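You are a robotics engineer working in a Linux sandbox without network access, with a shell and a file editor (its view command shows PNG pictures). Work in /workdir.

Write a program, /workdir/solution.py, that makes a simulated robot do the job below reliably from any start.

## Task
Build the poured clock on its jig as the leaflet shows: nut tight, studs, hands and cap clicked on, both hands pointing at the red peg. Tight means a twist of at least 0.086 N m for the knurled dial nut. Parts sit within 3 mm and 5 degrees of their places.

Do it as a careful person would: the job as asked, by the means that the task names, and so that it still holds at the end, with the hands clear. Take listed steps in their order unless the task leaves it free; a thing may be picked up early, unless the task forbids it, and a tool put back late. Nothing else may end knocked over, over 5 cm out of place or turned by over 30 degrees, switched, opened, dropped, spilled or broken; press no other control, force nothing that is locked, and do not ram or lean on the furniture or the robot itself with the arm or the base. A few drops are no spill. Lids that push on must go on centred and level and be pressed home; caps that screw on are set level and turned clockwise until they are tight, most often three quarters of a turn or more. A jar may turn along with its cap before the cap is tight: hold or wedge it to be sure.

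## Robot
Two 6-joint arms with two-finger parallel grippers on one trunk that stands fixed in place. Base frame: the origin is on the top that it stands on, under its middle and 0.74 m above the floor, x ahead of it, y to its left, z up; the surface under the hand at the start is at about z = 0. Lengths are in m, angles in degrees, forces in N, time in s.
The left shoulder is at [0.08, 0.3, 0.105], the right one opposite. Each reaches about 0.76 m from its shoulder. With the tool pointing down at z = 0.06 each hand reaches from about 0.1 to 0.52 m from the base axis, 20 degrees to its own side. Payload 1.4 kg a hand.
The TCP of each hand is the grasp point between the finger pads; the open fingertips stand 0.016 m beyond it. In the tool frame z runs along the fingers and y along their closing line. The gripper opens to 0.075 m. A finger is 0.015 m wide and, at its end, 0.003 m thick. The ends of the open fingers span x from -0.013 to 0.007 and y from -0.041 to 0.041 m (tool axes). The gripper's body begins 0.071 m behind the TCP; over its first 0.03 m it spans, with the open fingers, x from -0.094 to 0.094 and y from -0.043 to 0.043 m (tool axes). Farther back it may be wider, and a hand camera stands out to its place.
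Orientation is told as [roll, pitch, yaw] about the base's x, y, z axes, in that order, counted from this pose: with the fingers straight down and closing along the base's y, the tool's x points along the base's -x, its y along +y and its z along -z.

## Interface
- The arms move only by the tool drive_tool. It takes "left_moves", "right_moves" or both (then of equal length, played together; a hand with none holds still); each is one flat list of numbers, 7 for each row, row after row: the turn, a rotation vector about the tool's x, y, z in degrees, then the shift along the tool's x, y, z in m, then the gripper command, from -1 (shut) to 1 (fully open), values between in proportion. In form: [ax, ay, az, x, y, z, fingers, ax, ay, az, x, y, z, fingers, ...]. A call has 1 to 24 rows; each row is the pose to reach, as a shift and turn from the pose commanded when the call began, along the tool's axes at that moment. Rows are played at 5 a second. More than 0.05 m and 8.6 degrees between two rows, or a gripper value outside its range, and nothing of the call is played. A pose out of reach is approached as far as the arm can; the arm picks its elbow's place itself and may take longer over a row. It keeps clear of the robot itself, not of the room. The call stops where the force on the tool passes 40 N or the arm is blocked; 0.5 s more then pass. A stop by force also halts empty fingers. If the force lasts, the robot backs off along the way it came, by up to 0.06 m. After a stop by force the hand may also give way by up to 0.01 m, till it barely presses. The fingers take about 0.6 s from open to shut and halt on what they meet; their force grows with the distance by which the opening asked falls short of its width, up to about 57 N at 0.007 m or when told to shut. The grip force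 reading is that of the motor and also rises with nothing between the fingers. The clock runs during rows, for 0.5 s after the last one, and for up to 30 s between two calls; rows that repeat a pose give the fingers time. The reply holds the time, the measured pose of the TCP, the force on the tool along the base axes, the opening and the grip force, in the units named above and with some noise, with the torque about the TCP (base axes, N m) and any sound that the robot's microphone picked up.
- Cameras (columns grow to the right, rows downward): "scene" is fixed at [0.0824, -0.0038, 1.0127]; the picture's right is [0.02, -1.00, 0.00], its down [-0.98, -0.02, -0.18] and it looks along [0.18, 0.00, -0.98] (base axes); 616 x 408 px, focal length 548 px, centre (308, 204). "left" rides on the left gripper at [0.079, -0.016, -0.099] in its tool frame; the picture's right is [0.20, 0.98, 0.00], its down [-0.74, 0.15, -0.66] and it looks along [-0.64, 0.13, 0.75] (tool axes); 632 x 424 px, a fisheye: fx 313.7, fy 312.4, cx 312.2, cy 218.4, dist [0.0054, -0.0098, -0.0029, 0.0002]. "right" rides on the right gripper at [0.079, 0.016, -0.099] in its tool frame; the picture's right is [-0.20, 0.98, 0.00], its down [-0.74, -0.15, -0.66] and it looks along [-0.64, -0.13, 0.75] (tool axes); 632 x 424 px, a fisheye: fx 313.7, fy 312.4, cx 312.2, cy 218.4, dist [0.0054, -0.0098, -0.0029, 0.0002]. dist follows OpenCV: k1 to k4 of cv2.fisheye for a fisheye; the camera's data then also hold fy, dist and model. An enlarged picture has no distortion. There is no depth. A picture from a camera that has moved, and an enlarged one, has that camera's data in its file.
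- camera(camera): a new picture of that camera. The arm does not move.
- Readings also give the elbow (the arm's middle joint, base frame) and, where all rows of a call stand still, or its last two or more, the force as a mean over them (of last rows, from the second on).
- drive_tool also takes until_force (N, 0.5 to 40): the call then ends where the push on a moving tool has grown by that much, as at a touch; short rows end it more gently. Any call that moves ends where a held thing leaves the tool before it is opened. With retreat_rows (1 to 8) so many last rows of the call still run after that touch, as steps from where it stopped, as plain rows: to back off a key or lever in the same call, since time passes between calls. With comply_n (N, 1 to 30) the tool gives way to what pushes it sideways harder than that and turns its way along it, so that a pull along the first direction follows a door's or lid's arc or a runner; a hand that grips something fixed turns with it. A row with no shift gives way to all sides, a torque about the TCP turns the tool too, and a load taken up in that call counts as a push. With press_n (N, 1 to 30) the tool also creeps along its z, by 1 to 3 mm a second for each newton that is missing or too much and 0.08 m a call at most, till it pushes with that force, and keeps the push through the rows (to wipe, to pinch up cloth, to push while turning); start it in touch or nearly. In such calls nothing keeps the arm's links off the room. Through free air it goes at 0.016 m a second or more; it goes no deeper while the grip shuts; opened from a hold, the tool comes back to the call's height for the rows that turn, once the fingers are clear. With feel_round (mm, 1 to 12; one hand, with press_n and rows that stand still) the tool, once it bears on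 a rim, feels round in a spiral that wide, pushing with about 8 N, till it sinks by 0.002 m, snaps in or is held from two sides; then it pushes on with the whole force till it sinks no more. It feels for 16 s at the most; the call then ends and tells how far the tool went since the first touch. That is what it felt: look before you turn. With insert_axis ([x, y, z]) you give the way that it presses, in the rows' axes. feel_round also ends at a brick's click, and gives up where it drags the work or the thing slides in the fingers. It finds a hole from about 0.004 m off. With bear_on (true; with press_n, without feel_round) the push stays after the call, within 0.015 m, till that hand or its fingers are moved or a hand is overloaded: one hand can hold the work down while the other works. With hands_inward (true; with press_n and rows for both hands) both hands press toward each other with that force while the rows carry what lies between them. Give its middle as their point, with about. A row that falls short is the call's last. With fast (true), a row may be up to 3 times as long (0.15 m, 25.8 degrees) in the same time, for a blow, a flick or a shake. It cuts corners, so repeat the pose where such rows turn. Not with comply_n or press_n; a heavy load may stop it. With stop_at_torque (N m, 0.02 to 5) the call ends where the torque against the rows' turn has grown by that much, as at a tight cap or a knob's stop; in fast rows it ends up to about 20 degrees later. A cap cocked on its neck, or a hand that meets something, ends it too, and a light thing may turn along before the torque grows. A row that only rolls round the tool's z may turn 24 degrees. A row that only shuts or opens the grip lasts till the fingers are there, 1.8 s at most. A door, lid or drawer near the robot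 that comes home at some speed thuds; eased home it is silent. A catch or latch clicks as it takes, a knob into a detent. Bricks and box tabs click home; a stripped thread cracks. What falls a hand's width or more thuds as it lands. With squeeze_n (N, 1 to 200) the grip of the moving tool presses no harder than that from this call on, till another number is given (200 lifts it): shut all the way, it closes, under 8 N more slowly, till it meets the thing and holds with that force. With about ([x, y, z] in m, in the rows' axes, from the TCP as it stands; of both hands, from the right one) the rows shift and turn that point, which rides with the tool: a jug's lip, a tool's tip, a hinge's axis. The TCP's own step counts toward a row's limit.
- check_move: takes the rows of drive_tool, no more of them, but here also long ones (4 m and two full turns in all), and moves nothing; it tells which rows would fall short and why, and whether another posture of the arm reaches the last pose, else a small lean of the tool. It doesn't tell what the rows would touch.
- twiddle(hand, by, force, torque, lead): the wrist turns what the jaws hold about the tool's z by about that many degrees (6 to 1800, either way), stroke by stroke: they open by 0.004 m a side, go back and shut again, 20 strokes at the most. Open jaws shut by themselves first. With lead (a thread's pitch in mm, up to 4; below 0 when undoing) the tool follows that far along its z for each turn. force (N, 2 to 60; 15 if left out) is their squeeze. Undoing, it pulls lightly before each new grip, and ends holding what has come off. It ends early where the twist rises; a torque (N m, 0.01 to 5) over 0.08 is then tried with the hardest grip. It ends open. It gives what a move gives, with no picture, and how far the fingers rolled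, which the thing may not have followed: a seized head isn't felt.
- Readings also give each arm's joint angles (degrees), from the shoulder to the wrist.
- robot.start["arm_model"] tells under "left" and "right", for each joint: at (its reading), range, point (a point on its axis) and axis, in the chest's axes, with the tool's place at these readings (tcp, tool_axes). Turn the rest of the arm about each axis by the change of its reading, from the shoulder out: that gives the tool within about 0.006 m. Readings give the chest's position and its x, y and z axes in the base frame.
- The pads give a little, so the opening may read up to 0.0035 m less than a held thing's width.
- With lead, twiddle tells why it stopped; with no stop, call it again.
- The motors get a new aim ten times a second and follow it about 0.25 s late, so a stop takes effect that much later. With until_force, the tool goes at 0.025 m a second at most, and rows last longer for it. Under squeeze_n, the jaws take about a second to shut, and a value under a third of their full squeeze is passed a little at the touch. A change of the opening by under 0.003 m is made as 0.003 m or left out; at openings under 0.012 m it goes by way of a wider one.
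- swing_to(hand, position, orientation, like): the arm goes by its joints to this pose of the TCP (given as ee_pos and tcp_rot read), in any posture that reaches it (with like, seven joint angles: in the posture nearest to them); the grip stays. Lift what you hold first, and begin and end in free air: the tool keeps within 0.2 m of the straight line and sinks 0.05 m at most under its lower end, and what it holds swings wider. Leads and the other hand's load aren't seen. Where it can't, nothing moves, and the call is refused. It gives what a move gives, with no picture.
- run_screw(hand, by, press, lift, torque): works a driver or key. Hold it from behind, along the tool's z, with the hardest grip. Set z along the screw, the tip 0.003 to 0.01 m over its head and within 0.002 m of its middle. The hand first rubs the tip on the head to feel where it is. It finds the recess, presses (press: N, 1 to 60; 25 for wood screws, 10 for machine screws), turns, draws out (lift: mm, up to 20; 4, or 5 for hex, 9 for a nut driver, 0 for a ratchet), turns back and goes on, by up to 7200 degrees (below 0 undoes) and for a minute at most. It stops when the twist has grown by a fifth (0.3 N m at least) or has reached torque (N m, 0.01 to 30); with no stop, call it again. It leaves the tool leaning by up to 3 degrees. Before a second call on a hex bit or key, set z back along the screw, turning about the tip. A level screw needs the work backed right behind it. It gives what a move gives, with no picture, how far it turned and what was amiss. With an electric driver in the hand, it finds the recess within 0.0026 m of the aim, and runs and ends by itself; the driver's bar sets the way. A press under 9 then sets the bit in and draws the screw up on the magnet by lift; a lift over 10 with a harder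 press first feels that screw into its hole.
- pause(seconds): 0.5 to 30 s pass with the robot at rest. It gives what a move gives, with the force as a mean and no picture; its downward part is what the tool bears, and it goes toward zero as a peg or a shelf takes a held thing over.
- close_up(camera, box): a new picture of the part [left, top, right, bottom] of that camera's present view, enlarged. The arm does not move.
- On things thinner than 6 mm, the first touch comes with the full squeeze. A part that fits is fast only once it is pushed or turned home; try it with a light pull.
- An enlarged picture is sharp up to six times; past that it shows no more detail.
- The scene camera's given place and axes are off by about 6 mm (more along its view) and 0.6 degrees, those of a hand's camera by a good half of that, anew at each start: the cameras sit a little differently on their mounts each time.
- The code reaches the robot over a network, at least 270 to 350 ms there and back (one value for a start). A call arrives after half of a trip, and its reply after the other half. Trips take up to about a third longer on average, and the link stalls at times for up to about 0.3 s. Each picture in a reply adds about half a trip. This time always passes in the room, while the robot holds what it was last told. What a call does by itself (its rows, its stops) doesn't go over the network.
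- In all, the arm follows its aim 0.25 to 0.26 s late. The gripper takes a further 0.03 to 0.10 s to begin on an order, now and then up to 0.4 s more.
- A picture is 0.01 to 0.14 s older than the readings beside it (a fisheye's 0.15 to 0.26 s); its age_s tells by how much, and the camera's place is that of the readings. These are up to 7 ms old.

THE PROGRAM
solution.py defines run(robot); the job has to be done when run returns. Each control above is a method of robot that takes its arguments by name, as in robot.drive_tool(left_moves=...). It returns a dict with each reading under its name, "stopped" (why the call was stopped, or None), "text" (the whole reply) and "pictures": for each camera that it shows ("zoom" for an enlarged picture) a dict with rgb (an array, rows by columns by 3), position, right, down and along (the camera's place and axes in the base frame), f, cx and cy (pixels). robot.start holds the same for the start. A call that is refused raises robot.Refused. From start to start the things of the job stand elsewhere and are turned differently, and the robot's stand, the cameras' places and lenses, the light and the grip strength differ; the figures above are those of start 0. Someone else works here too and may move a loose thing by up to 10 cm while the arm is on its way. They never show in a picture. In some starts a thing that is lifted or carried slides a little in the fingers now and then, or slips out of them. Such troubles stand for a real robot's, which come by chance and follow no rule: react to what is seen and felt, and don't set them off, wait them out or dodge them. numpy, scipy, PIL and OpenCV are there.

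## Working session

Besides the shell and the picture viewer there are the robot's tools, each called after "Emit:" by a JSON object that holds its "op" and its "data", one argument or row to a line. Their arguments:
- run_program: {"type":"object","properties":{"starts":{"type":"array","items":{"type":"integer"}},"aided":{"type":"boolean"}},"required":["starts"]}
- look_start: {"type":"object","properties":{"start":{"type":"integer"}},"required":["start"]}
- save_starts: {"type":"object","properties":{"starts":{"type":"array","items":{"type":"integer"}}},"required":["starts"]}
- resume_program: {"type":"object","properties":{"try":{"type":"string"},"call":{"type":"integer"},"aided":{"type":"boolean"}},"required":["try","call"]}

Start 0 reads:
clock: 0.0
left_ee_pos: [0.3989, 0.2972, 0.1236]
left_tcp_rot: [-0.3, -0.2, 0.2]
left_wrist_force: [0.4, 0.1, -0.2]
left_ft_torque: [-0.02, 0.0, -0.05]
left_grip_width: 0.0749
left_finger_force: 0.1
left_joint angles: [0.3, 24.7, 0.0, 74.7, 80.3, 89.7, 0.5]
left_elbow: [0.19, 0.299, 0.3449]
right_ee_pos: [0.3975, -0.298, 0.1312]
right_tcp_rot: [0.2, 0.0, -0.3]
right_wrist_force: [-0.8, 0.8, -1.1]
right_ft_torque: [0.05, 0.01, 0.01]
right_grip_width: 0.0749
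right_finger_force: 0.1
right_joint angles: [0.2, 24.8, 0.0, 72.8, 82.4, 89.8, 0.5]
right_elbow: [0.1909, -0.3, 0.3451]
chest position: [0.0001, 0.0001, 0.105]
chest axes: [[1.0, 0.0, 0.0], [0.0, 1.0, 0.0], [0.0, 0.0, 1.0]]
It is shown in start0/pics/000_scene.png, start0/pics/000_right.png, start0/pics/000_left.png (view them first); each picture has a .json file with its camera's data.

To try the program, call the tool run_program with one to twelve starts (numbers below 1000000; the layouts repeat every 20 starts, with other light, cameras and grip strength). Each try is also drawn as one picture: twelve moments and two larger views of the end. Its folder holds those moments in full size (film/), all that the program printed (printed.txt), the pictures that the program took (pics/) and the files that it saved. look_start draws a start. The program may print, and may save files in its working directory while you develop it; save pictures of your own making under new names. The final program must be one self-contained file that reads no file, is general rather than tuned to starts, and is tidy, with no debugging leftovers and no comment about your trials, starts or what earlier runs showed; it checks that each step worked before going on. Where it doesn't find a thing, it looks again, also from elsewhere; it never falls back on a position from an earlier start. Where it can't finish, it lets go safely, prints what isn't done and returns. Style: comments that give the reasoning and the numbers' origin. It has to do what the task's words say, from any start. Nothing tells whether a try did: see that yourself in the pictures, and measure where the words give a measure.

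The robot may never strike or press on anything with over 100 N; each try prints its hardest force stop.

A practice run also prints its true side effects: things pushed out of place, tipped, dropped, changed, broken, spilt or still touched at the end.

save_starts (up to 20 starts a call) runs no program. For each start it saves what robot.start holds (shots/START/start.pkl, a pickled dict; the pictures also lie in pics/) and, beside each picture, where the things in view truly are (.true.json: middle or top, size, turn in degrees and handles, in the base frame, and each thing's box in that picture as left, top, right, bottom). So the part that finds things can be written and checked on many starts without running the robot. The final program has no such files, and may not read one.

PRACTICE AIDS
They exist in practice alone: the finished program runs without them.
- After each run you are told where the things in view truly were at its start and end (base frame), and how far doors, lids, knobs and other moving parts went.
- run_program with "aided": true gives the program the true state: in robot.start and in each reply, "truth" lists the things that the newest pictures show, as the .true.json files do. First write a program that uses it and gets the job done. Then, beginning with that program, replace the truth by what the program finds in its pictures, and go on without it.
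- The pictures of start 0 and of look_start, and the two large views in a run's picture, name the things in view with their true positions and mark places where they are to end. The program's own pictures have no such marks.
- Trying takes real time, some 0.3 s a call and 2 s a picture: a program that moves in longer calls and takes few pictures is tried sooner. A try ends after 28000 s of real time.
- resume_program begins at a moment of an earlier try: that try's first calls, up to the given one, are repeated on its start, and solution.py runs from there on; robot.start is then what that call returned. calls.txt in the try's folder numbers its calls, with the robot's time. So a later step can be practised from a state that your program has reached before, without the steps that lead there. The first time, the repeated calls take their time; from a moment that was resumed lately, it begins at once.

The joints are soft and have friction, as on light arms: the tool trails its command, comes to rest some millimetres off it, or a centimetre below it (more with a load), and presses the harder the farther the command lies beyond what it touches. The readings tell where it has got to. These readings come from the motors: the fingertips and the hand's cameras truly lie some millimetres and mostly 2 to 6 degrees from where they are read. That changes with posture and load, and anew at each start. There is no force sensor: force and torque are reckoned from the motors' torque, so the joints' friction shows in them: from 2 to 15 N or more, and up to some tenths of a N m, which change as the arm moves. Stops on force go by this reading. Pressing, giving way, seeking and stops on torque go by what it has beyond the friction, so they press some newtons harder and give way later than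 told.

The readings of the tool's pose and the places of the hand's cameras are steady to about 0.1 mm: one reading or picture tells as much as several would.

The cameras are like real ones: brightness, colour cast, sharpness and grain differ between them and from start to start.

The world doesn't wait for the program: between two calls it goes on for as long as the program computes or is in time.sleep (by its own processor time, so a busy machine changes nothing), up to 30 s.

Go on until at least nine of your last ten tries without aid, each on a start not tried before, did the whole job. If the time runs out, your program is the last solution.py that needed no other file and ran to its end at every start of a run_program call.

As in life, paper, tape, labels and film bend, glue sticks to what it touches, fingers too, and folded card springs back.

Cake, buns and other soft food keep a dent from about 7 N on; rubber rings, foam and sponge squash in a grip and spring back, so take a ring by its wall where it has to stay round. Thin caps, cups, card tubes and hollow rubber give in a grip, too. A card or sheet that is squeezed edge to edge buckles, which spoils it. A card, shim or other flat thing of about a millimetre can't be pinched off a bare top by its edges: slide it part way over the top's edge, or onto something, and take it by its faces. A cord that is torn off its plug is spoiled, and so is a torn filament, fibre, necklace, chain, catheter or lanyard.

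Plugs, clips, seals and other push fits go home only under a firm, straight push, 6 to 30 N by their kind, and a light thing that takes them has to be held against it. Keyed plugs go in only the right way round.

```bash
cd /workdir; ls -laR . | head -50; cat start0/pics/*.json; nproc; free -g; python3 -c "import cv2, scipy, numpy; print(cv2.__version__, scipy.__version__, numpy.__version__)"
```

```text
.:
total 16
drwxr-xr-x  4 agent agent 4096 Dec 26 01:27 .
drwxr-xr-x 22 root  root  4096 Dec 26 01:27 ..
drwxr-xr-x  2 agent agent 4096 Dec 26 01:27 pics
drwxr-xr-x  3 agent agent 4096 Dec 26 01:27 start0

./pics:
total 8
drwxr-xr-x 2 agent agent 4096 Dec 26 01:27 .
drwxr-xr-x 4 agent agent 4096 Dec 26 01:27 ..

./start0:
total 12
drwxr-xr-x 3 agent agent 4096 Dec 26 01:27 .
drwxr-xr-x 4 agent agent 4096 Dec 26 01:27 ..
drwxr-xr-x 2 agent agent 4096 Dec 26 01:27 pics

./start0/pics:
total 1208
drwxr-xr-x 2 agent agent   4096 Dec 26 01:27 .
drwxr-xr-x 3 agent agent   4096 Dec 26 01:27 ..
-rw-r--r-- 1 agent agent    276 Jan  1  1970 000_left.json
-rw-r--r-- 1 agent agent 401064 Jan  1  1970 000_left.png
-rw-r--r-- 1 agent agent    274 Jan  1  1970 000_right.json
-rw-r--r-- 1 agent agent 424942 Jan  1  1970 000_right.png
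-rw-r--r-- 1 agent agent    199 Jan  1  1970 000_scene.json
-rw-r--r-- 1 agent agent 388599 Jan  1  1970 000_scene.png
{"position": [0.3192, 0.2807, 0.2231], "right": [-0.2071, 0.9783, -0.0067], "down": [0.7343, 0.1601, 0.6597], "along": [0.6466, 0.1317, -0.7515], "f": 313.7, "cx": 312.2, "cy": 218.4, "fy": 312.4, "dist": [0.0054, -0.0098, -0.0029, 0.0002], "model": "fisheye", "age_s": 0.208}{"position": [0.3182, -0.2805, 0.2298], "right": [0.2083, 0.9781, 0.0038], "down": [0.7372, -0.1595, 0.6566], "along": [0.6428, -0.134, -0.7543], "f": 313.7, "cx": 312.2, "cy": 218.4, "fy": 312.4, "dist": [0.0054, -0.0098, -0.0029, 0.0002], "model": "fisheye", "age_s": 0.2}{"position": [0.0824, -0.0038, 1.0127], "right": [0.0156, -0.9999, 0.0], "down": [-0.9844, -0.0153, -0.1753], "along": [0.1753, 0.0027, -0.9845], "f": 548.3, "cx": 308.0, "cy": 204.0, "age_s": 0.107}2
               total        used        free      shared  buff/cache   available
Mem:               3           0           3           0           0           3
Swap:              0           0           0
4.12.0 1.16.1 2.3.5
```

View /workdir/start0/pics/000_scene.png

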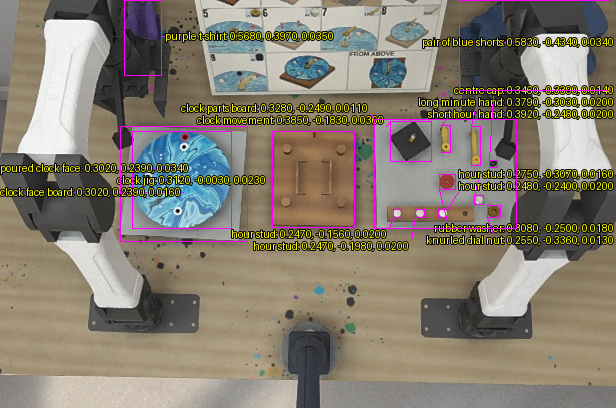

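View /workdir/start0/pics/000_right.png

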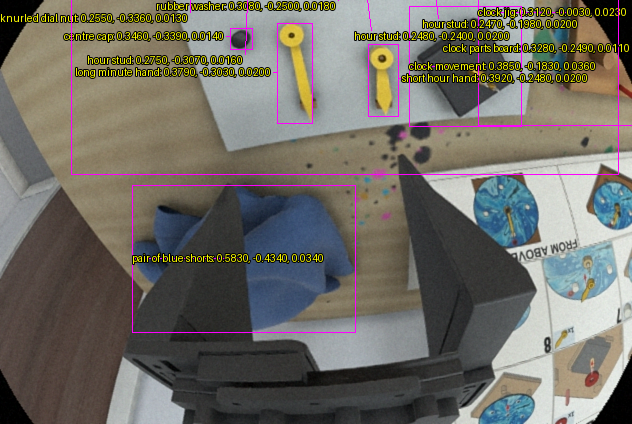

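View /workdir/start0/pics/000_left.png

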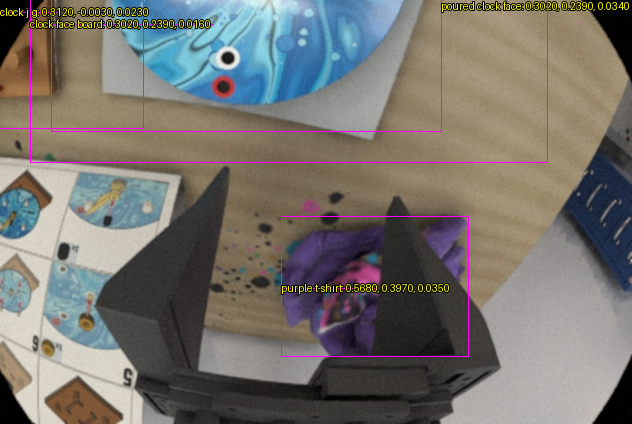

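Emit:
{"op": "save_starts", "data": {
  "starts": [0,1,2,3,4,5,6,7,8,9,10,11,12,13,14,15,16,17,18,19]
}}

```text
shots/0: start.pkl, pics/000_scene.true.json, pics/000_right.true.json, pics/000_left.true.json
shots/1: start.pkl, pics/000_scene.true.json, pics/000_right.true.json, pics/000_left.true.json
shots/2: start.pkl, pics/000_scene.true.json, pics/000_right.true.json, pics/000_left.true.json
shots/3: start.pkl, pics/000_scene.true.json, pics/000_right.true.json, pics/000_left.true.json
shots/4: start.pkl, pics/000_scene.true.json, pics/000_right.true.json, pics/000_left.true.json
shots/5: start.pkl, pics/000_scene.true.json, pics/000_right.true.json, pics/000_left.true.json
shots/6: start.pkl, pics/000_scene.true.json, pics/000_right.true.json, pics/000_left.true.json
shots/7: start.pkl, pics/000_scene.true.json, pics/000_right.true.json, pics/000_left.true.json
shots/8: start.pkl, pics/000_scene.true.json, pics/000_right.true.json, pics/000_left.true.json
shots/9: start.pkl, pics/000_scene.true.json, pics/000_right.true.json, pics/000_left.true.json
shots/10: start.pkl, pics/000_scene.true.json, pics/000_right.true.json, pics/000_left.true.json
shots/11: start.pkl, pics/000_scene.true.json, pics/000_right.true.json, pics/000_left.true.json
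shots/12: start.pkl, pics/000_scene.true.json, pics/000_right.true.json, pics/000_left.true.json
shots/13: start.pkl, pics/000_scene.true.json, pics/000_right.true.json, pics/000_left.true.json
shots/14: start.pkl, pics/000_scene.true.json, pics/000_right.true.json, pics/000_left.true.json
shots/15: start.pkl, pics/000_scene.true.json, pics/000_right.true.json, pics/000_left.true.json
shots/16: start.pkl, pics/000_scene.true.json, pics/000_right.true.json, pics/000_left.true.json
shots/17: start.pkl, pics/000_scene.true.json, pics/000_right.true.json, pics/000_left.true.json
shots/18: start.pkl, pics/000_scene.true.json, pics/000_right.true.json, pics/000_left.true.json
shots/19: start.pkl, pics/000_scene.true.json, pics/000_right.true.json, pics/000_left.true.json
```

```bash
cd /workdir; ls -R shots/0; cat shots/0/pics/000_scene.true.json; echo; python3 -c "
import pickle,pprint
s=pickle.load(open('shots/0/start.pkl','rb'))
for k,v in s.items():
    if k=='pictures':
        for c,p in v.items(): print(c,{a:(b.shape if a=='rgb' else b) for a,b in p.items()})
    else: print(k, pprint.pformat(v,width=200))
"
```

```text
shots/0:
pics
start.pkl

shots/0/pics:
000_left.json
000_left.png
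000_left.true.json
000_right.json
000_right.png
000_right.true.json
000_scene.json
000_scene.png
000_scene.true.json
{"time_s": 0.0, "things": [{"name": "clock jig", "centre": [0.312, -0.003, 0.023], "size": [0.15, 0.18, 0.046], "yaw": -90.0, "tilt": 0, "foot_top_z": [0.0, 0.046], "box": [272, 131, 354, 227]}, {"name": "clock movement", "centre": [0.385, -0.183, 0.036], "size": [0.056, 0.056, 0.054], "yaw": -146.0, "tilt": 0, "foot_top_z": [0.009, 0.064], "box": [390, 121, 431, 161]}, {"name": "rubber washer", "centre": [0.308, -0.25, 0.018], "size": [0.028, 0.028, 0.004], "yaw": -89.0, "tilt": 0, "foot_top_z": [0.016, 0.02], "box": [439, 174, 455, 189]}, {"name": "poured clock face", "centre": [0.302, 0.239, 0.034], "size": [0.18, 0.18, 0.005], "yaw": -92.0, "tilt": 0, "foot_top_z": [0.031, 0.036], "box": [132, 131, 231, 228]}, {"name": "knurled dial nut", "centre": [0.255, -0.336, 0.013], "size": [0.022, 0.022, 0.008], "yaw": -89.0, "tilt": 0, "foot_top_z": [0.009, 0.017], "box": [487, 205, 500, 217]}, {"name": "hour stud", "centre": [0.247, -0.156, 0.02], "size": [0.014, 0.014, 0.014], "yaw": -89.0, "tilt": 0, "foot_top_z": [0.013, 0.027], "box": [393, 209, 401, 217]}, {"name": "hour stud", "centre": [0.247, -0.198, 0.02], "size": [0.014, 0.014, 0.014], "yaw": -89.0, "tilt": 0, "foot_top_z": [0.013, 0.027], "box": [415, 209, 424, 217]}, {"name": "hour stud", "centre": [0.248, -0.24, 0.02], "size": [0.014, 0.014, 0.014], "yaw": -89.0, "tilt": 0, "foot_top_z": [0.013, 0.027], "box": [438, 209, 447, 217]}, {"name": "hour stud", "centre": [0.275, -0.307, 0.016], "size": [0.014, 0.014, 0.014], "yaw": -120.0, "tilt": 92, "foot_top_z": [0.008, 0.024], "box": [474, 195, 483, 204]}, {"name": "short hour hand", "centre": [0.392, -0.248, 0.02], "size": [0.015, 0.054, 0.008], "yaw":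 -89.0, "tilt": 0, "foot_top_z": [0.016, 0.024], "box": [441, 125, 450, 152]}, {"name": "long minute hand", "centre": [0.379, -0.303, 0.02], "size": [0.015, 0.076, 0.008], "yaw": -89.0, "tilt": 0, "foot_top_z": [0.016, 0.024], "box": [471, 126, 480, 165]}, {"name": "centre cap", "centre": [0.346, -0.339, 0.014], "size": [0.012, 0.012, 0.01], "yaw": 39.0, "tilt": 0, "foot_top_z": [0.009, 0.019], "box": [489, 160, 497, 167]}, {"name": "clock parts board", "centre": [0.328, -0.249, 0.011], "size": [0.26, 0.21, 0.022], "yaw": -89.0, "tilt": 0, "foot_top_z": [0.0, 0.022], "box": [374, 119, 516, 228]}, {"name": "clock face board", "centre": [0.302, 0.239, 0.016], "size": [0.22, 0.21, 0.031], "yaw": -92.0, "tilt": 0, "foot_top_z": [0.0, 0.031], "box": [120, 126, 247, 241]}, {"name": "purple t-shirt", "centre": [0.568, 0.397, 0.035], "corners": [[0.466, 0.46, 0.007], [0.53, 0.312, 0.01], [0.677, 0.329, 0.004], [0.596, 0.497, 0.006]], "top_z": 0.128, "own_corners": [[0.649, 0.392, 0.002], [0.573, 0.374, 0.001], [0.552, 0.495, 0.001], [0.629, 0.324, 0.003]], "lies_open": 0.17, "neck": [0.476, 0.45, 0.002], "box": [124, 0, 161, 75]}, {"name": "pair of blue shorts", "centre": [0.583, -0.434, 0.034], "corners": [[0.502, -0.31, 0.003], [0.528, -0.539, 0.001], [0.676, -0.508, 0.034], [0.621, -0.285, 0.002]], "top_z": 0.115, "own_corners": [[0.629, -0.444, 0.001], [0.62, -0.315, 0.001], [0.516, -0.316, 0.006], [0.49, -0.464, 0.002]], "lies_open": 0.18, "neck": [0.563, -0.358, 0.001], "box": [459, 0, 609, 90]}]}
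stopped None
text ('clock: 0.0\n'
 'left_ee_pos: [0.3989, 0.2972, 0.1236]\n'
 'left_tcp_rot: [-0.3, -0.2, 0.2]\n'
 'left_wrist_force: [0.4, 0.1, -0.2]\n'
 'left_ft_torque: [-0.02, 0.0, -0.05]\n'
 'left_grip_width: 0.0749\n'
 'left_finger_force: 0.1\n'
 'left_joint angles: [0.3, 24.7, 0.0, 74.7, 80.3, 89.7, 0.5]\n'
 'left_elbow: [0.19, 0.299, 0.3449]\n'
 'right_ee_pos: [0.3975, -0.298, 0.1312]\n'
 'right_tcp_rot: [0.2, 0.0, -0.3]\n'
 'right_wrist_force: [-0.8, 0.8, -1.1]\n'
 'right_ft_torque: [0.05, 0.01, 0.01]\n'
 'right_grip_width: 0.0749\n'
 'right_finger_force: 0.1\n'
 'right_joint angles: [0.2, 24.8, 0.0, 72.8, 82.4, 89.8, 0.5]\n'
 'right_elbow: [0.1909, -0.3, 0.3451]\n'
 'chest position: [0.0001, 0.0001, 0.105]\n'
 'chest axes: [[1.0, 0.0, 0.0], [0.0, 1.0, 0.0], [0.0, 0.0, 1.0]]')
clock 0.0
left_ee_pos [0.3989, 0.2972, 0.1236]
left_tcp_rot [-0.3, -0.2, 0.2]
left_wrist_force [0.4, 0.1, -0.2]
left_ft_torque [-0.02, 0.0, -0.05]
left_grip_width 0.0749
left_finger_force 0.1
left_joint angles [0.3, 24.7, 0.0, 74.7, 80.3, 89.7, 0.5]
left_elbow [0.19, 0.299, 0.3449]
right_ee_pos [0.3975, -0.298, 0.1312]
right_tcp_rot [0.2, 0.0, -0.3]
right_wrist_force [-0.8, 0.8, -1.1]
right_ft_torque [0.05, 0.01, 0.01]
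right_grip_width 0.0749
right_finger_force 0.1
right_joint angles [0.2, 24.8, 0.0, 72.8, 82.4, 89.8, 0.5]
right_elbow [0.1909, -0.3, 0.3451]
chest position [0.0001, 0.0001, 0.105]
chest axes [[1.0, 0.0, 0.0], [0.0, 1.0, 0.0], [0.0, 0.0, 1.0]]
scene {'position': array([ 0.0824, -0.0038,  1.0127]), 'right': array([ 0.0156, -0.9999,  0.    ]), 'down': array([-0.9844, -0.0153, -0.1753]), 'along': array([ 0.1753,  0.0027, -0.9845]), 'f': 548.3, 'cx': 308.0, 'cy': 204.0, 'age_s': 0.107, 'rgb': (408, 616, 3)}
right {'position': array([ 0.3182, -0.2805,  0.2298]), 'right': array([0.2083, 0.9781, 0.0038]), 'down': array([ 0.7372, -0.1595,  0.6566]), 'along': array([ 0.6428, -0.134 , -0.7543]), 'f': 313.7, 'cx': 312.2, 'cy': 218.4, 'fy': 312.4, 'dist': array([ 0.0054, -0.0098, -0.0029,  0.0002]), 'model': 'fisheye', 'age_s': 0.2, 'rgb': (424, 632, 3)}
left {'position': array([0.3192, 0.2807, 0.2231]), 'right': array([-0.2071,  0.9783, -0.0067]), 'down': array([0.7343, 0.1601, 0.6597]), 'along': array([ 0.6466,  0.1317, -0.7515]), 'f': 313.7, 'cx': 312.2, 'cy': 218.4, 'fy': 312.4, 'dist': array([ 0.0054, -0.0098, -0.0029,  0.0002]), 'model': 'fisheye', 'age_s': 0.208, 'rgb': (424, 632, 3)}
arm_model {'left': {'at': [0.28, 24.71, 0.0, 74.71, 80.34, 89.66, 0.5],
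          'axis': [[0.0, 0.0, -1.0], [0.0049, 1.0, 0.0], [0.0, 0.0, 0.0], [0.0049, 1.0, 0.0], [0.0049, 1.0, 0.0], [1.0, -0.0049, 0.0043], [-0.0042, 0.006, 1.0]],
          'point': [[0.06, 0.3, -0.0409], [0.08, 0.2999, 0.0], [0.08, 0.2999, 0.0], [0.1904, 0.2993, 0.2399], [0.4419, 0.2981, 0.259], [0.4817, 0.2979, 0.1851], [0.4423, 0.2979, 0.1497]],
          'range': [[-148.0, 173.0], [-88.0, 118.0], [0.0, 0.0], [2.0, 175.0], [-88.0, 88.0], [2.0, 178.0], [-118.0, 118.0]],
          'slides': [False, False, False, False, False, False, False],
          'tcp': [0.3989, 0.297, 0.0185],
          'tool_axes': [[-1.0, -0.0038, -0.0042], [-0.0038, 1.0, -0.006], [0.0042, -0.006, -1.0]]},
 'right': {'at': [0.2, 24.85, 0.0, 72.83, 82.36, 89.81, 0.54],
           'axis': [[0.0, 0.0, 1.0], [-0.0035, 1.0, 0.0], [0.0, 0.0, 0.0], [-0.0035, 1.0, 0.0], [-0.0035, 1.0, 0.0], [-1.0, -0.0035, 0.0006], [-0.0006, 0.0034, -1.0]],
           'point': [[0.06, -0.3, -0.0409], [0.08, -0.2999, 0.0], [0.08, -0.2999, 0.0], [0.1909, -0.2995, 0.2396], [0.4418, -0.2986, 0.2663], [0.4812, -0.2985, 0.1923], [0.4417, -0.2985, 0.157]],
           'range': [[-148.0, 173.0], [-88.0, 118.0], [0.0, 0.0], [2.0, 175.0], [-88.0, 88.0], [2.0, 178.0], [-118.0, 118.0]],
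           'slides': [False, False, False, False, False, False, False],
           'tcp': [0.3976, -0.2978, 0.0261],
           'tool_axes': [[-1.0, 0.0059, 0.0006], [0.0059, 1.0, 0.0034], [-0.0006, 0.0034, -1.0]]}}
```

```bash
cd /workdir; mkdir -p v; python3 -c "
import pickle,numpy as np,cv2
for g in range(2):
  ims=[]
  for i in range(g*10,g*10+9):
    s=pickle.load(open(f'shots/{i}/start.pkl','rb'))
    im=s['pictures']['scene']['rgb'][:,:,::-1].copy()
    cv2.putText(im,str(i),(10,390),0,1,(0,0,255),2)
    ims.append(cv2.resize(im,(616,408)))
  cv2.imwrite(f'v/m{g}.png',np.vstack([np.hstack(ims[r*3:r*3+3]) for r in range(3)]))
"
```

```text
(no output)
```

View /workdir/v/m0.png

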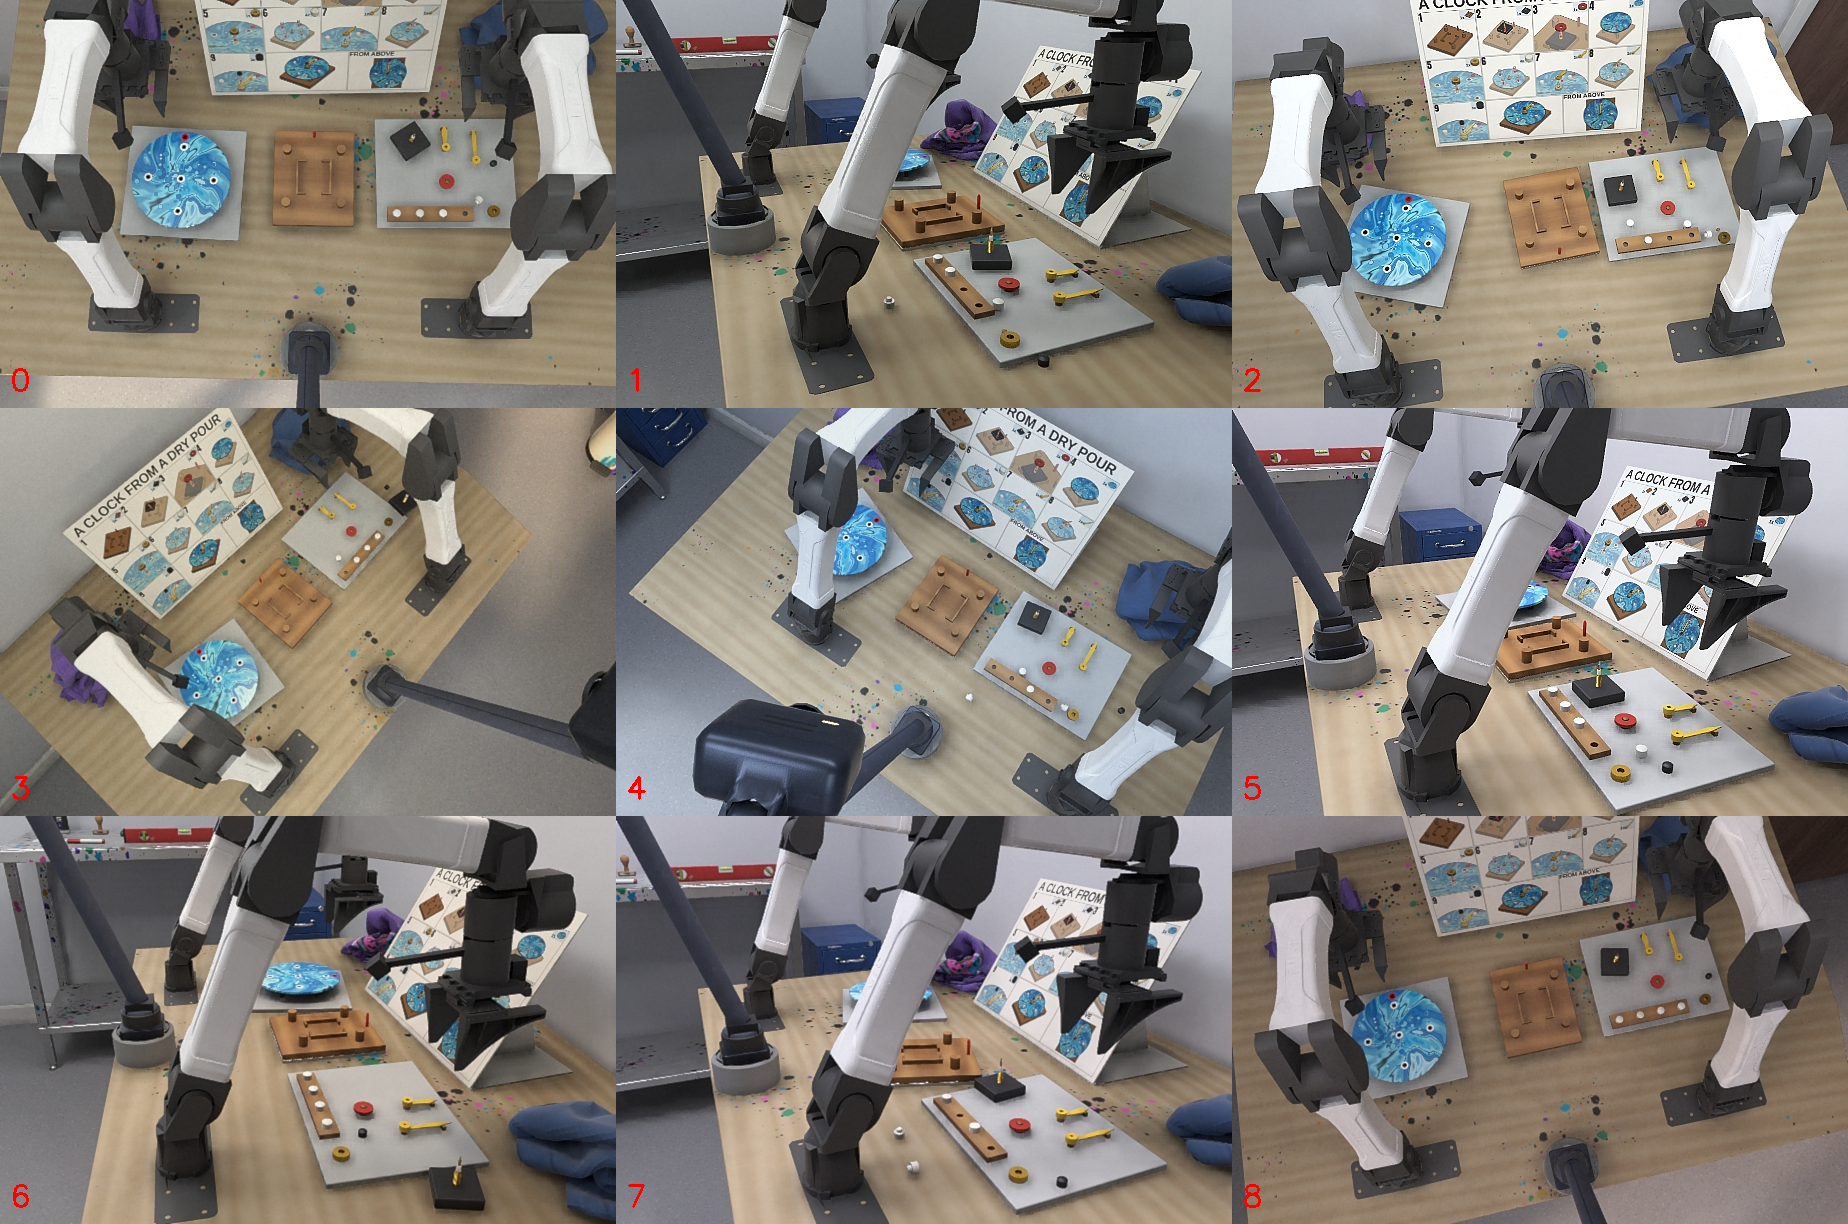

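View /workdir/v/m1.png

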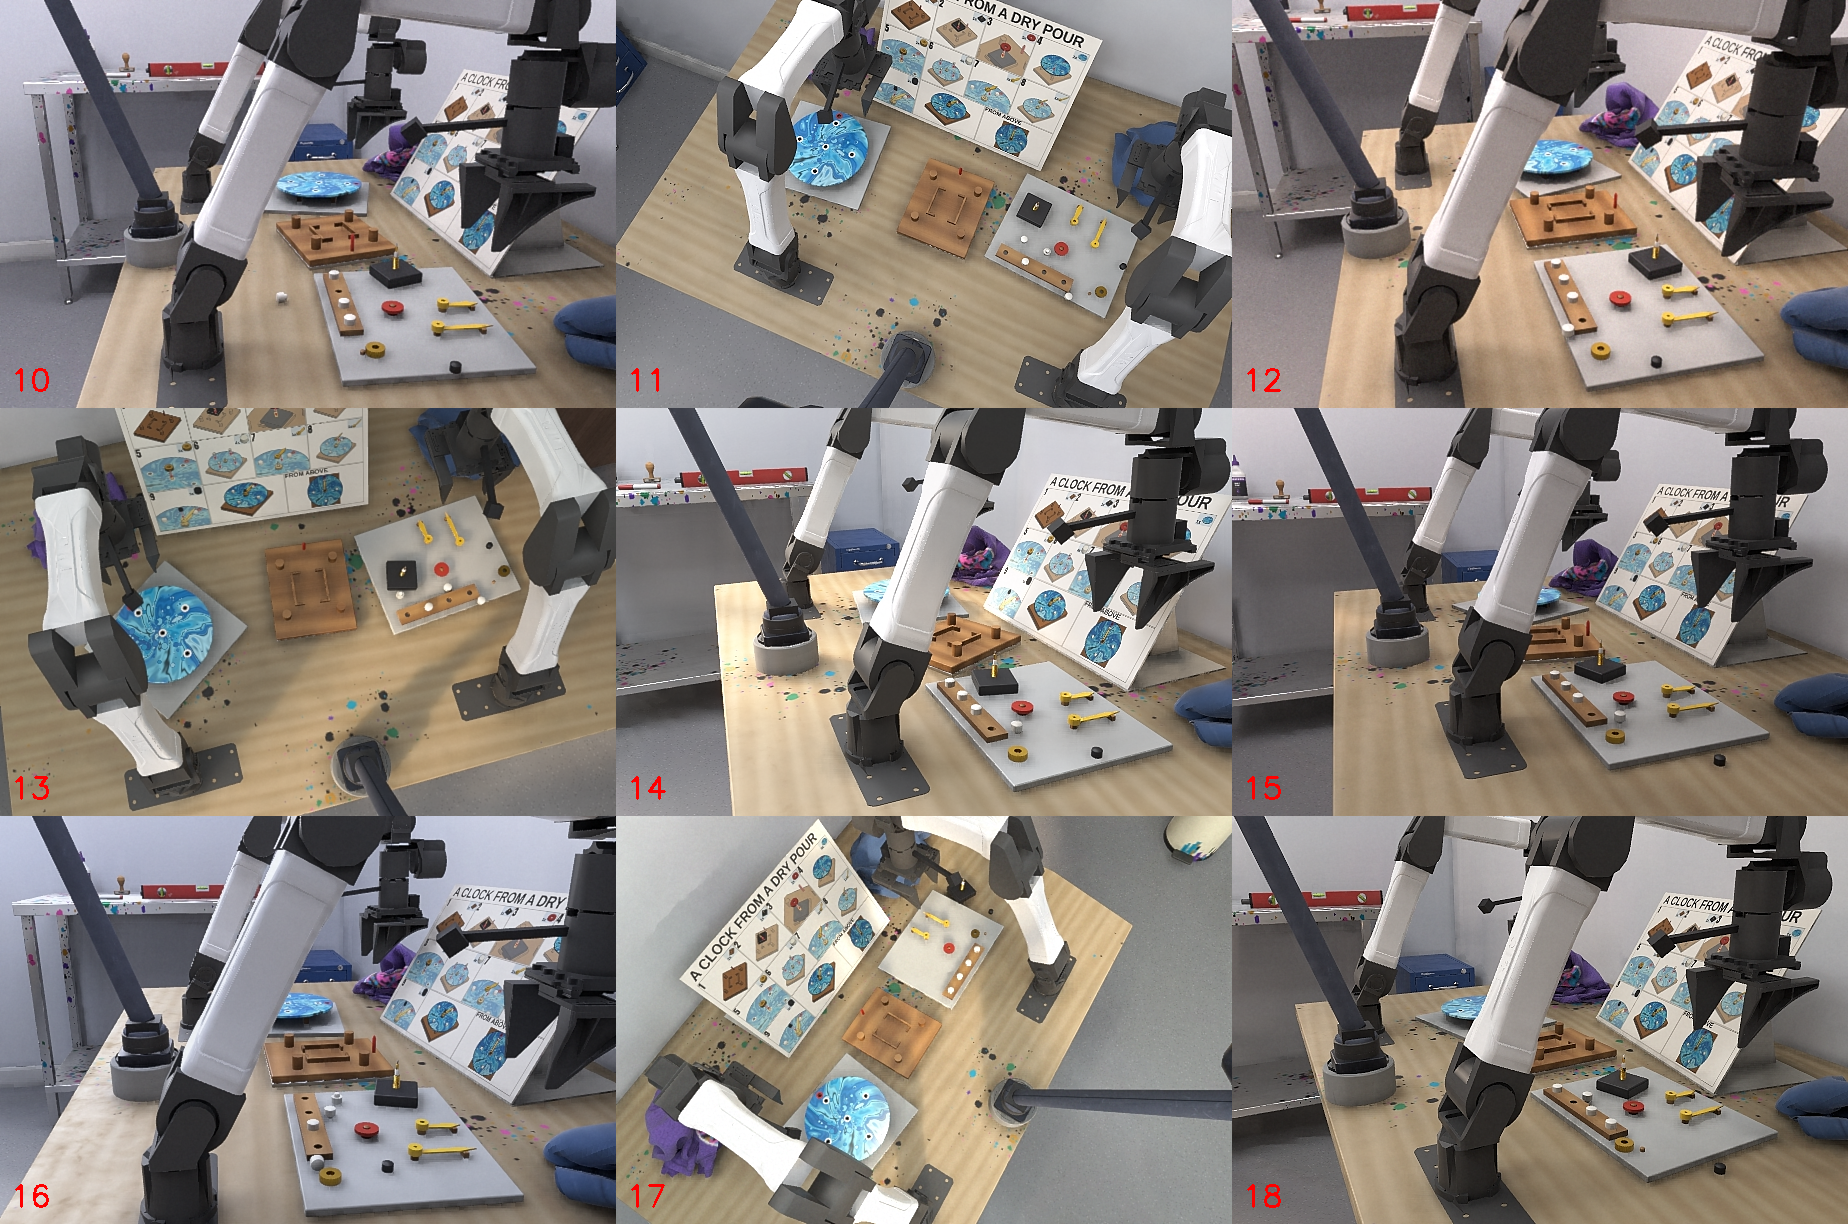

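```bash
cd /workdir; cat > tr.py <<'E'
import json,sys,pickle
def truth(i):
    out=[]
    for c in ['scene','right','left']:
        for t in json.load(open(f'shots/{i}/pics/000_{c}.true.json'))['things']:
            if not any(o['name']==t['name'] and o['centre']==t['centre'] for o in out): out.append(t)
    return out
if __name__=='__main__':
  for i in range(20):
    print('---',i)
    s=''
    for t in sorted(truth(i),key=lambda t:t['name']):
        n=t['name']
        if 'shirt' in n or 'shorts' in n: continue
        n={'clock jig':'jig','clock movement':'mov','rubber washer':'wash','poured clock face':'face','knurled dial nut':'nut','hour stud':'stud','short hour hand':'hour','long minute hand':'min','centre cap':'cap','clock parts board':'pb','clock face board':'fb'}.get(n,n)
        s+=f"{n}({t['centre'][0]*1000:.0f},{t['centre'][1]*1000:.0f},{t['centre'][2]*1000:.0f} y{t.get('yaw',0):.0f}"+(f" T{t['tilt']}" if t.get('tilt') else '')+") "
    print(s)
E
python3 tr.py
```

```text
--- 0
cap(346,-339,14 y39) fb(302,239,16 y-92) jig(312,-3,23 y-90) mov(385,-183,36 y-146) pb(328,-249,11 y-89) stud(247,-156,20 y-89) stud(247,-198,20 y-89) stud(248,-240,20 y-89) stud(275,-307,16 y-120 T92) nut(255,-336,13 y-89) min(379,-303,20 y-89) face(302,239,34 y-92) wash(308,-250,18 y-89) hour(392,-248,20 y-89) 
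--- 1
cap(270,-443,5 y-121) fb(328,250,16 y-108) jig(312,-53,23 y-90) mov(323,-222,36 y-113) pb(327,-303,11 y-90) stud(247,-208,20 y-90) stud(247,-250,20 y-90) stud(152,-271,7 y89 T180) stud(270,-341,16 y59) nut(249,-406,13 y7) min(377,-358,20 y-90) face(328,250,34 y-108) wash(307,-303,18 y-90) hour(391,-303,20 y-90) 
--- 2
cap(329,-409,5 y-14) fb(316,258,16 y-109) jig(327,-29,23 y94) mov(357,-171,36 y-90) pb(327,-253,11 y-90) stud(287,-175,16 y162) stud(247,-200,20 y-90) stud(269,-281,16 y-32) stud(244,-314,16 y6 T91) nut(234,-344,13 y-153) min(377,-308,20 y-90) face(316,258,34 y-109) wash(307,-253,18 y-90) hour(391,-253,20 y-90) 
--- 3
cap(318,-417,6 y6 T88) fb(301,237,16 y-102) jig(312,-3,23 y-90) mov(256,-409,32 y171 T10) pb(327,-253,11 y-90) stud(285,-175,16 y-2) stud(247,-200,20 y-90) stud(247,-242,20 y-90) stud(247,-284,20 y-90) nut(252,-338,13 y-90) min(377,-308,20 y-90) face(301,237,34 y-102) wash(307,-253,18 y-90) hour(391,-253,20 y-90) 
--- 4
cap(266,-316,5 y-65) fb(261,364,16 y-113) jig(262,97,23 y-90) clock leaflet(529,126,133 y-93) mov(336,-74,36 y-82) pb(277,-153,11 y-90) stud(119,-49,7 y-98 T92) stud(221,-111,16 y-95) stud(197,-142,20 y-90) stud(205,-216,16 y-2 T91) nut(202,-238,13 y-90) min(327,-208,20 y-90) face(261,364,34 y-113) wash(257,-153,18 y-90) hour(341,-153,20 y-90) 
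--- 5
cap(308,-400,14 y-93) fb(327,168,16 y-85) jig(312,-53,23 y-90) mov(319,-225,36 y-2) pb(332,-306,11 y-93) stud(256,-208,20 y-93) stud(254,-250,20 y-93) stud(252,-292,20 y-93) stud(294,-368,16 y-75) nut(253,-388,13 y-93) min(380,-364,20 y-93) face(327,168,34 y-85) wash(312,-306,18 y-93) hour(396,-309,20 y-93) 
--- 6
cap(291,-302,14 y52) fb(308,227,16 y-99) jig(312,-3,23 y-90) mov(369,-418,27 y-15) pb(327,-253,11 y-90) stud(247,-158,20 y-90) stud(247,-200,20 y-90) stud(247,-242,20 y-90) stud(247,-284,20 y-90) nut(252,-338,13 y-90) min(377,-308,20 y-90) face(308,227,34 y-99) wash(307,-253,18 y-90) hour(391,-253,20 y-90) 
--- 7
cap(290,-418,14 y76) fb(331,251,16 y-105) jig(273,-54,23 y-108) mov(338,-199,36 y5) pb(327,-303,11 y-90) stud(247,-208,20 y-90) stud(162,-245,7 y161 T180) stud(247,-292,20 y-90) stud(150,-321,7 y89 T92) nut(252,-388,13 y-90) min(377,-358,20 y-90) face(331,251,34 y-105) wash(307,-303,18 y-90) hour(391,-303,20 y-90) 
--- 8
cap(297,-359,14 y-122) fb(307,264,16 y-89) jig(312,-3,23 y-90) mov(366,-180,36 y77) pb(327,-253,11 y-90) stud(247,-158,20 y-90) stud(247,-200,20 y-90) stud(247,-242,20 y-90) stud(247,-284,20 y-90) nut(252,-338,13 y-90) min(377,-308,20 y-90) face(307,264,34 y-89) wash(307,-253,18 y-90) hour(391,-253,20 y-90) 
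--- 9
cap(320,-417,5 y150) fb(287,260,16 y-77) jig(312,-3,23 y-90) mov(375,-154,36 y-73) pb(327,-253,11 y-90) stud(247,-158,20 y-90) stud(247,-200,20 y-90) stud(145,-250,7 y-113 T92) stud(277,-303,16 y-10) nut(227,-343,13 y50) min(377,-308,20 y-90) face(287,260,34 y-77) wash(307,-253,18 y-90) hour(391,-253,20 y-90) 
--- 10
cap(333,-392,14 y82) fb(314,256,16 y-107) jig(289,0,23 y-171) mov(342,-167,36 y-76) pb(326,-265,11 y-94) stud(253,-165,20 y-94) stud(175,-192,7 y97 T92) stud(247,-249,20 y-94) stud(244,-291,20 y-94) nut(260,-346,13 y-130) min(373,-324,20 y-94) face(314,256,34 y-107) wash(306,-264,18 y-94) hour(391,-270,20 y-94) 
--- 11
cap(328,-326,14 y-140) fb(332,333,16 y-86) jig(312,47,23 y-90) mov(373,-124,36 y-96) pb(334,-203,11 y-96) stud(304,-125,16 y174) stud(260,-142,20 y-96) stud(298,-176,16 y-88 T180) stud(227,-242,16 y-8) nut(261,-299,13 y21) min(378,-263,20 y-96) face(332,333,34 y-86) wash(314,-201,18 y-96) hour(398,-210,20 y-96) 
--- 12
cap(306,-369,14 y-134) fb(331,228,16 y-73) jig(312,-3,23 y-90) mov(386,-181,36 y100) pb(327,-253,11 y-90) stud(247,-158,20 y-90) stud(247,-200,20 y-90) stud(247,-242,20 y-90) stud(225,-299,16 y14) nut(252,-338,13 y-90) min(377,-308,20 y-90) face(331,228,34 y-73) wash(307,-253,18 y-90) hour(391,-253,20 y-90) 
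--- 13
cap(331,-356,14 y7) fb(312,281,16 y-53) jig(334,1,23 y-96) mov(314,-172,36 y166) pb(326,-248,11 y-85) stud(278,-159,16 y175 T180) stud(241,-202,20 y-85) stud(270,-250,16 y153) stud(229,-302,16 y-150) nut(274,-365,13 y-132) min(381,-298,20 y-85) face(312,281,34 y-53) wash(306,-249,18 y-85) hour(390,-242,20 y-85) 
--- 14
cap(285,-419,14 y88) fb(276,209,16 y-99) jig(273,-48,23 y115) mov(260,-220,36 y76) pb(277,-303,11 y-90) stud(197,-208,20 y-90) stud(197,-250,20 y-90) stud(197,-292,20 y-90) stud(227,-342,16 y-38) nut(202,-388,13 y-90) min(327,-358,20 y-90) face(276,209,34 y-99) wash(257,-303,18 y-90) hour(341,-303,20 y-90) 
--- 15
cap(292,-459,5 y160) fb(281,226,16 y-68) jig(243,-33,23 y-100) mov(272,-200,36 y-67) pb(277,-303,11 y-90) stud(197,-208,20 y-90) stud(197,-250,20 y-90) stud(197,-292,20 y-90) stud(227,-351,16 y-42) nut(202,-388,13 y-90) min(327,-358,20 y-90) face(281,226,34 y-68) wash(257,-303,18 y-90) hour(341,-303,20 y-90) 
--- 16
cap(267,-278,14 y25) fb(235,306,16 y-97) jig(262,47,23 y-90) mov(328,-110,36 y161) pb(284,-205,11 y-92) stud(248,-111,16 y135 T180) stud(232,-151,16 y82) stud(204,-191,20 y-92) stud(196,-263,16 y179 T91) nut(205,-287,13 y-92) min(332,-262,20 y-92) face(235,306,34 y-97) wash(264,-204,18 y-92) hour(348,-208,20 y-92) 
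--- 17
cap(272,-405,5 y56) fb(283,213,16 y-97) jig(312,-3,23 y-90) mov(365,-417,32 y-113 T8) pb(327,-253,11 y-90) stud(247,-158,20 y-90) stud(247,-200,20 y-90) stud(247,-242,20 y-90) stud(247,-284,20 y-90) nut(273,-324,13 y-132) min(377,-308,20 y-90) face(283,213,34 y-97) wash(307,-253,18 y-90) hour(391,-253,20 y-90) 
--- 18
cap(319,-397,5 y93) fb(296,265,16 y-76) jig(325,24,23 y93) mov(341,-175,36 y22) pb(329,-246,11 y-87) stud(244,-156,20 y-87) stud(272,-191,16 y68) stud(249,-240,20 y-87) stud(251,-281,20 y-87) nut(244,-320,13 y55) min(382,-298,20 y-87) face(296,265,34 y-76) wash(309,-247,18 y-87) hour(393,-242,20 y-87) 
--- 19
cap(315,-259,14 y71) fb(293,273,16 y-79) jig(312,47,23 y-90) mov(357,-121,36 y-90) pb(327,-203,11 y-90) stud(275,-103,16 y167) stud(247,-150,20 y-90) stud(247,-192,20 y-90) stud(247,-234,20 y-90) nut(229,-302,13 y52) min(377,-258,20 y-90) face(293,273,34 y-79) wash(307,-203,18 y-90) hour(391,-203,20 y-90) 
```

```bash
cd /workdir; cat > solution.py <<'E'
def run(robot):
    import numpy as np
    for box in [(255,0,500,175),(260,0,380,80),(360,15,490,100),(255,40,375,120),(345,70,465,150),(270,70,390,150),(345,100,450,175),
                (275,150,385,265),(370,170,530,320),(390,185,490,255),(380,230,470,300),(440,240,530,310),(170,95,280,215)]:
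        r=robot.close_up(camera='scene',box=list(box))
        z=r['pictures']['zoom']
        print(box,{k:(v.shape if k=='rgb' else v) for k,v in z.items()})
    print(r['text'])
E
```

```text
(no output)
```

Emit:
{"op": "run_program", "data": {
  "starts": [11],
  "aided": true
}}

```text
start 11: the program ran to its end; ended at 8 s after 13 calls; force stops 0; side effects: none; picture: runs/002_start11/film.png
truly, at the start (base frame, m): clock jig middle [0.312, 0.047, 0.023], turned -90.0 degrees; clock movement middle [0.373, -0.124, 0.036], turned -96.0 degrees; rubber washer middle [0.314, -0.201, 0.018], turned -96.0 degrees; poured clock face middle [0.332, 0.333, 0.034], turned -86.0 degrees; knurled dial nut middle [0.261, -0.299, 0.013], turned 21.0 degrees; hour stud middle [0.304, -0.125, 0.016], turned 174.0 degrees; hour stud middle [0.26, -0.142, 0.02], turned -96.0 degrees; hour stud middle [0.298, -0.176, 0.016], turned -88.0 degrees; hour stud middle [0.227, -0.242, 0.016], turned -8.0 degrees; short hour hand middle [0.398, -0.21, 0.02], turned -96.0 degrees; long minute hand middle [0.378, -0.263, 0.02], turned -96.0 degrees; centre cap middle [0.328, -0.326, 0.014], turned -140.0 degrees; clock face board middle [0.332, 0.333, 0.016], turned -86.0 degrees; clock parts board middle [0.334, -0.203, 0.011], turned -96.0 degrees; pair of blue shorts middle [0.583, -0.384, 0.034], its own corners (two of the hem, then the upper outer ends) [[0.629, -0.394, 0.001], [0.62, -0.265, 0.001], [0.516, -0.266, 0.006], [0.49, -0.414, 0.002]], the middle of its top edge [0.563, -0.308, 0.001], 18% lying open; purple t-shirt middle [0.568, 0.447, 0.035], its own corners (two of the hem, then the upper outer ends) [[0.649, 0.442, 0.002], [0.573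, 0.424, 0.001], [0.552, 0.545, 0.001], [0.629, 0.374, 0.003]], the middle of its top edge [0.476, 0.5, 0.002], 17% lying open
truly, at the end (base frame, m): clock jig middle [0.312, 0.047, 0.023], turned -90.0 degrees; clock movement middle [0.373, -0.124, 0.036], turned -96.0 degrees; rubber washer middle [0.314, -0.201, 0.018], turned -96.0 degrees; poured clock face middle [0.332, 0.333, 0.034], turned -86.0 degrees; knurled dial nut middle [0.261, -0.299, 0.013], turned 21.0 degrees; hour stud middle [0.304, -0.125, 0.016], turned 174.0 degrees; hour stud middle [0.26, -0.142, 0.02], turned -96.0 degrees; hour stud middle [0.298, -0.176, 0.016], turned -88.0 degrees; hour stud middle [0.227, -0.242, 0.016], turned -8.0 degrees; short hour hand middle [0.398, -0.21, 0.02], turned -96.0 degrees; long minute hand middle [0.378, -0.263, 0.02], turned -96.0 degrees; centre cap middle [0.328, -0.326, 0.014], turned -140.0 degrees; clock face board middle [0.332, 0.333, 0.016], turned -86.0 degrees; clock parts board middle [0.334, -0.203, 0.011], turned -96.0 degrees; pair of blue shorts middle [0.583, -0.384, 0.034], its own corners (two of the hem, then the upper outer ends) [[0.629, -0.394, 0.001], [0.62, -0.265, 0.001], [0.516, -0.266, 0.006], [0.49, -0.414, 0.002]], the middle of its top edge [0.563, -0.308, 0.001], 18% lying open; purple t-shirt middle [0.568, 0.447, 0.035], its own corners (two of the hem, then the upper outer ends) [[0.649, 0.442, 0.002], [0.573, 0.424, 0.001], [0.552, 0.545, 0.001], [0.629, 0.374, 0.003]], the middle of its top edge [0.476, 0.5, 0.002], 17% lying open
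array([ 0.3864, -0.9223,  0.    ]), 'down': array([-0.8649, -0.3623, -0.3474]), 'along': array([ 0.3204,  0.1342, -0.9377]), 'f': 2570.0, 'cx': -186.7, 'cy': 683.4, 'age_s': 0.095, 'rgb': (408, 616, 3)}
(270, 70, 390, 150) {'position': array([-0.0475, -0.0631,  0.9986]), 'right': array([ 0.3864, -0.9223,  0.    ]), 'down': array([-0.8649, -0.3623, -0.3474]), 'along': array([ 0.3204,  0.1342, -0.9377]), 'f': 2570.0, 'cx': 195.8, 'cy': 683.4, 'age_s': 0.102, 'rgb': (408, 616, 3)}
(345, 100, 450, 175) {'position': array([-0.0475, -0.0631,  0.9986]), 'right': array([ 0.3864, -0.9223,  0.    ]), 'down': array([-0.8649, -0.3623, -0.3474]), 'along': array([ 0.3204,  0.1342, -0.9377]), 'f': 2741.3, 'cx': -178.9, 'cy': 565.8, 'age_s': 0.088, 'rgb': (408, 616, 3)}
(275, 150, 385, 265) {'position': array([-0.0475, -0.0631,  0.9986]), 'right': array([ 0.3864, -0.9223,  0.    ]), 'down': array([-0.8649, -0.3623, -0.3474]), 'along': array([ 0.3204,  0.1342, -0.9377]), 'f': 1787.8, 'cx': 229.9, 'cy': 191.6, 'age_s': 0.101, 'rgb': (408, 616, 3)}
(370, 170, 530, 320) {'position': array([-0.0475, -0.0631,  0.9986]), 'right': array([ 0.3864, -0.9223,  0.    ]), 'down': array([-0.8649, -0.3623, -0.3474]), 'along': array([ 0.3204,  0.1342, -0.9377]), 'f': 1370.7, 'cx': -78.2, 'cy': 92.5, 'age_s': 0.081, 'rgb': (408, 616, 3)}
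(390, 185, 490, 255) {'position': array([-0.0475, -0.0631,  0.9986]), 'right': array([ 0.3864, -0.9223,  0.    ]), 'down': array([-0.8649, -0.3623, -0.3474]), 'along': array([ 0.3204,  0.1342, -0.9377]), 'f': 2937.2, 'cx': -461.4, 'cy': 110.7, 'age_s': 0.101, 'rgb': (408, 616, 3)}
(380, 230, 470, 300) {'position': array([-0.0475, -0.0631,  0.9986]), 'right': array([ 0.3864, -0.9223,  0.    ]), 'down': array([-0.8649, -0.3623, -0.3474]), 'along': array([ 0.3204,  0.1342, -0.9377]), 'f': 2937.2, 'cx': -373.9, 'cy': -151.5, 'age_s': 0.081, 'rgb': (408, 616, 3)}
(440, 240, 530, 310) {'position': array([-0.0475, -0.0631,  0.9986]), 'right': array([ 0.3864, -0.9223,  0.    ]), 'down': array([-0.8649, -0.3623, -0.3474]), 'along': array([ 0.3204,  0.1342, -0.9377]), 'f': 2937.2, 'cx': -723.7, 'cy': -209.8, 'age_s': 0.088, 'rgb': (408, 616, 3)}
(170, 95, 280, 215) {'position': array([-0.0475, -0.0631,  0.9986]), 'right': array([ 0.3864, -0.9223,  0.    ]), 'down': array([-0.8649, -0.3623, -0.3474]), 'along': array([ 0.3204,  0.1342, -0.9377]), 'f': 1713.3, 'cx': 590.2, 'cy': 370.6, 'age_s': 0.081, 'rgb': (408, 616, 3)}
3.40 times; it has an f, cx and cy of its own
```

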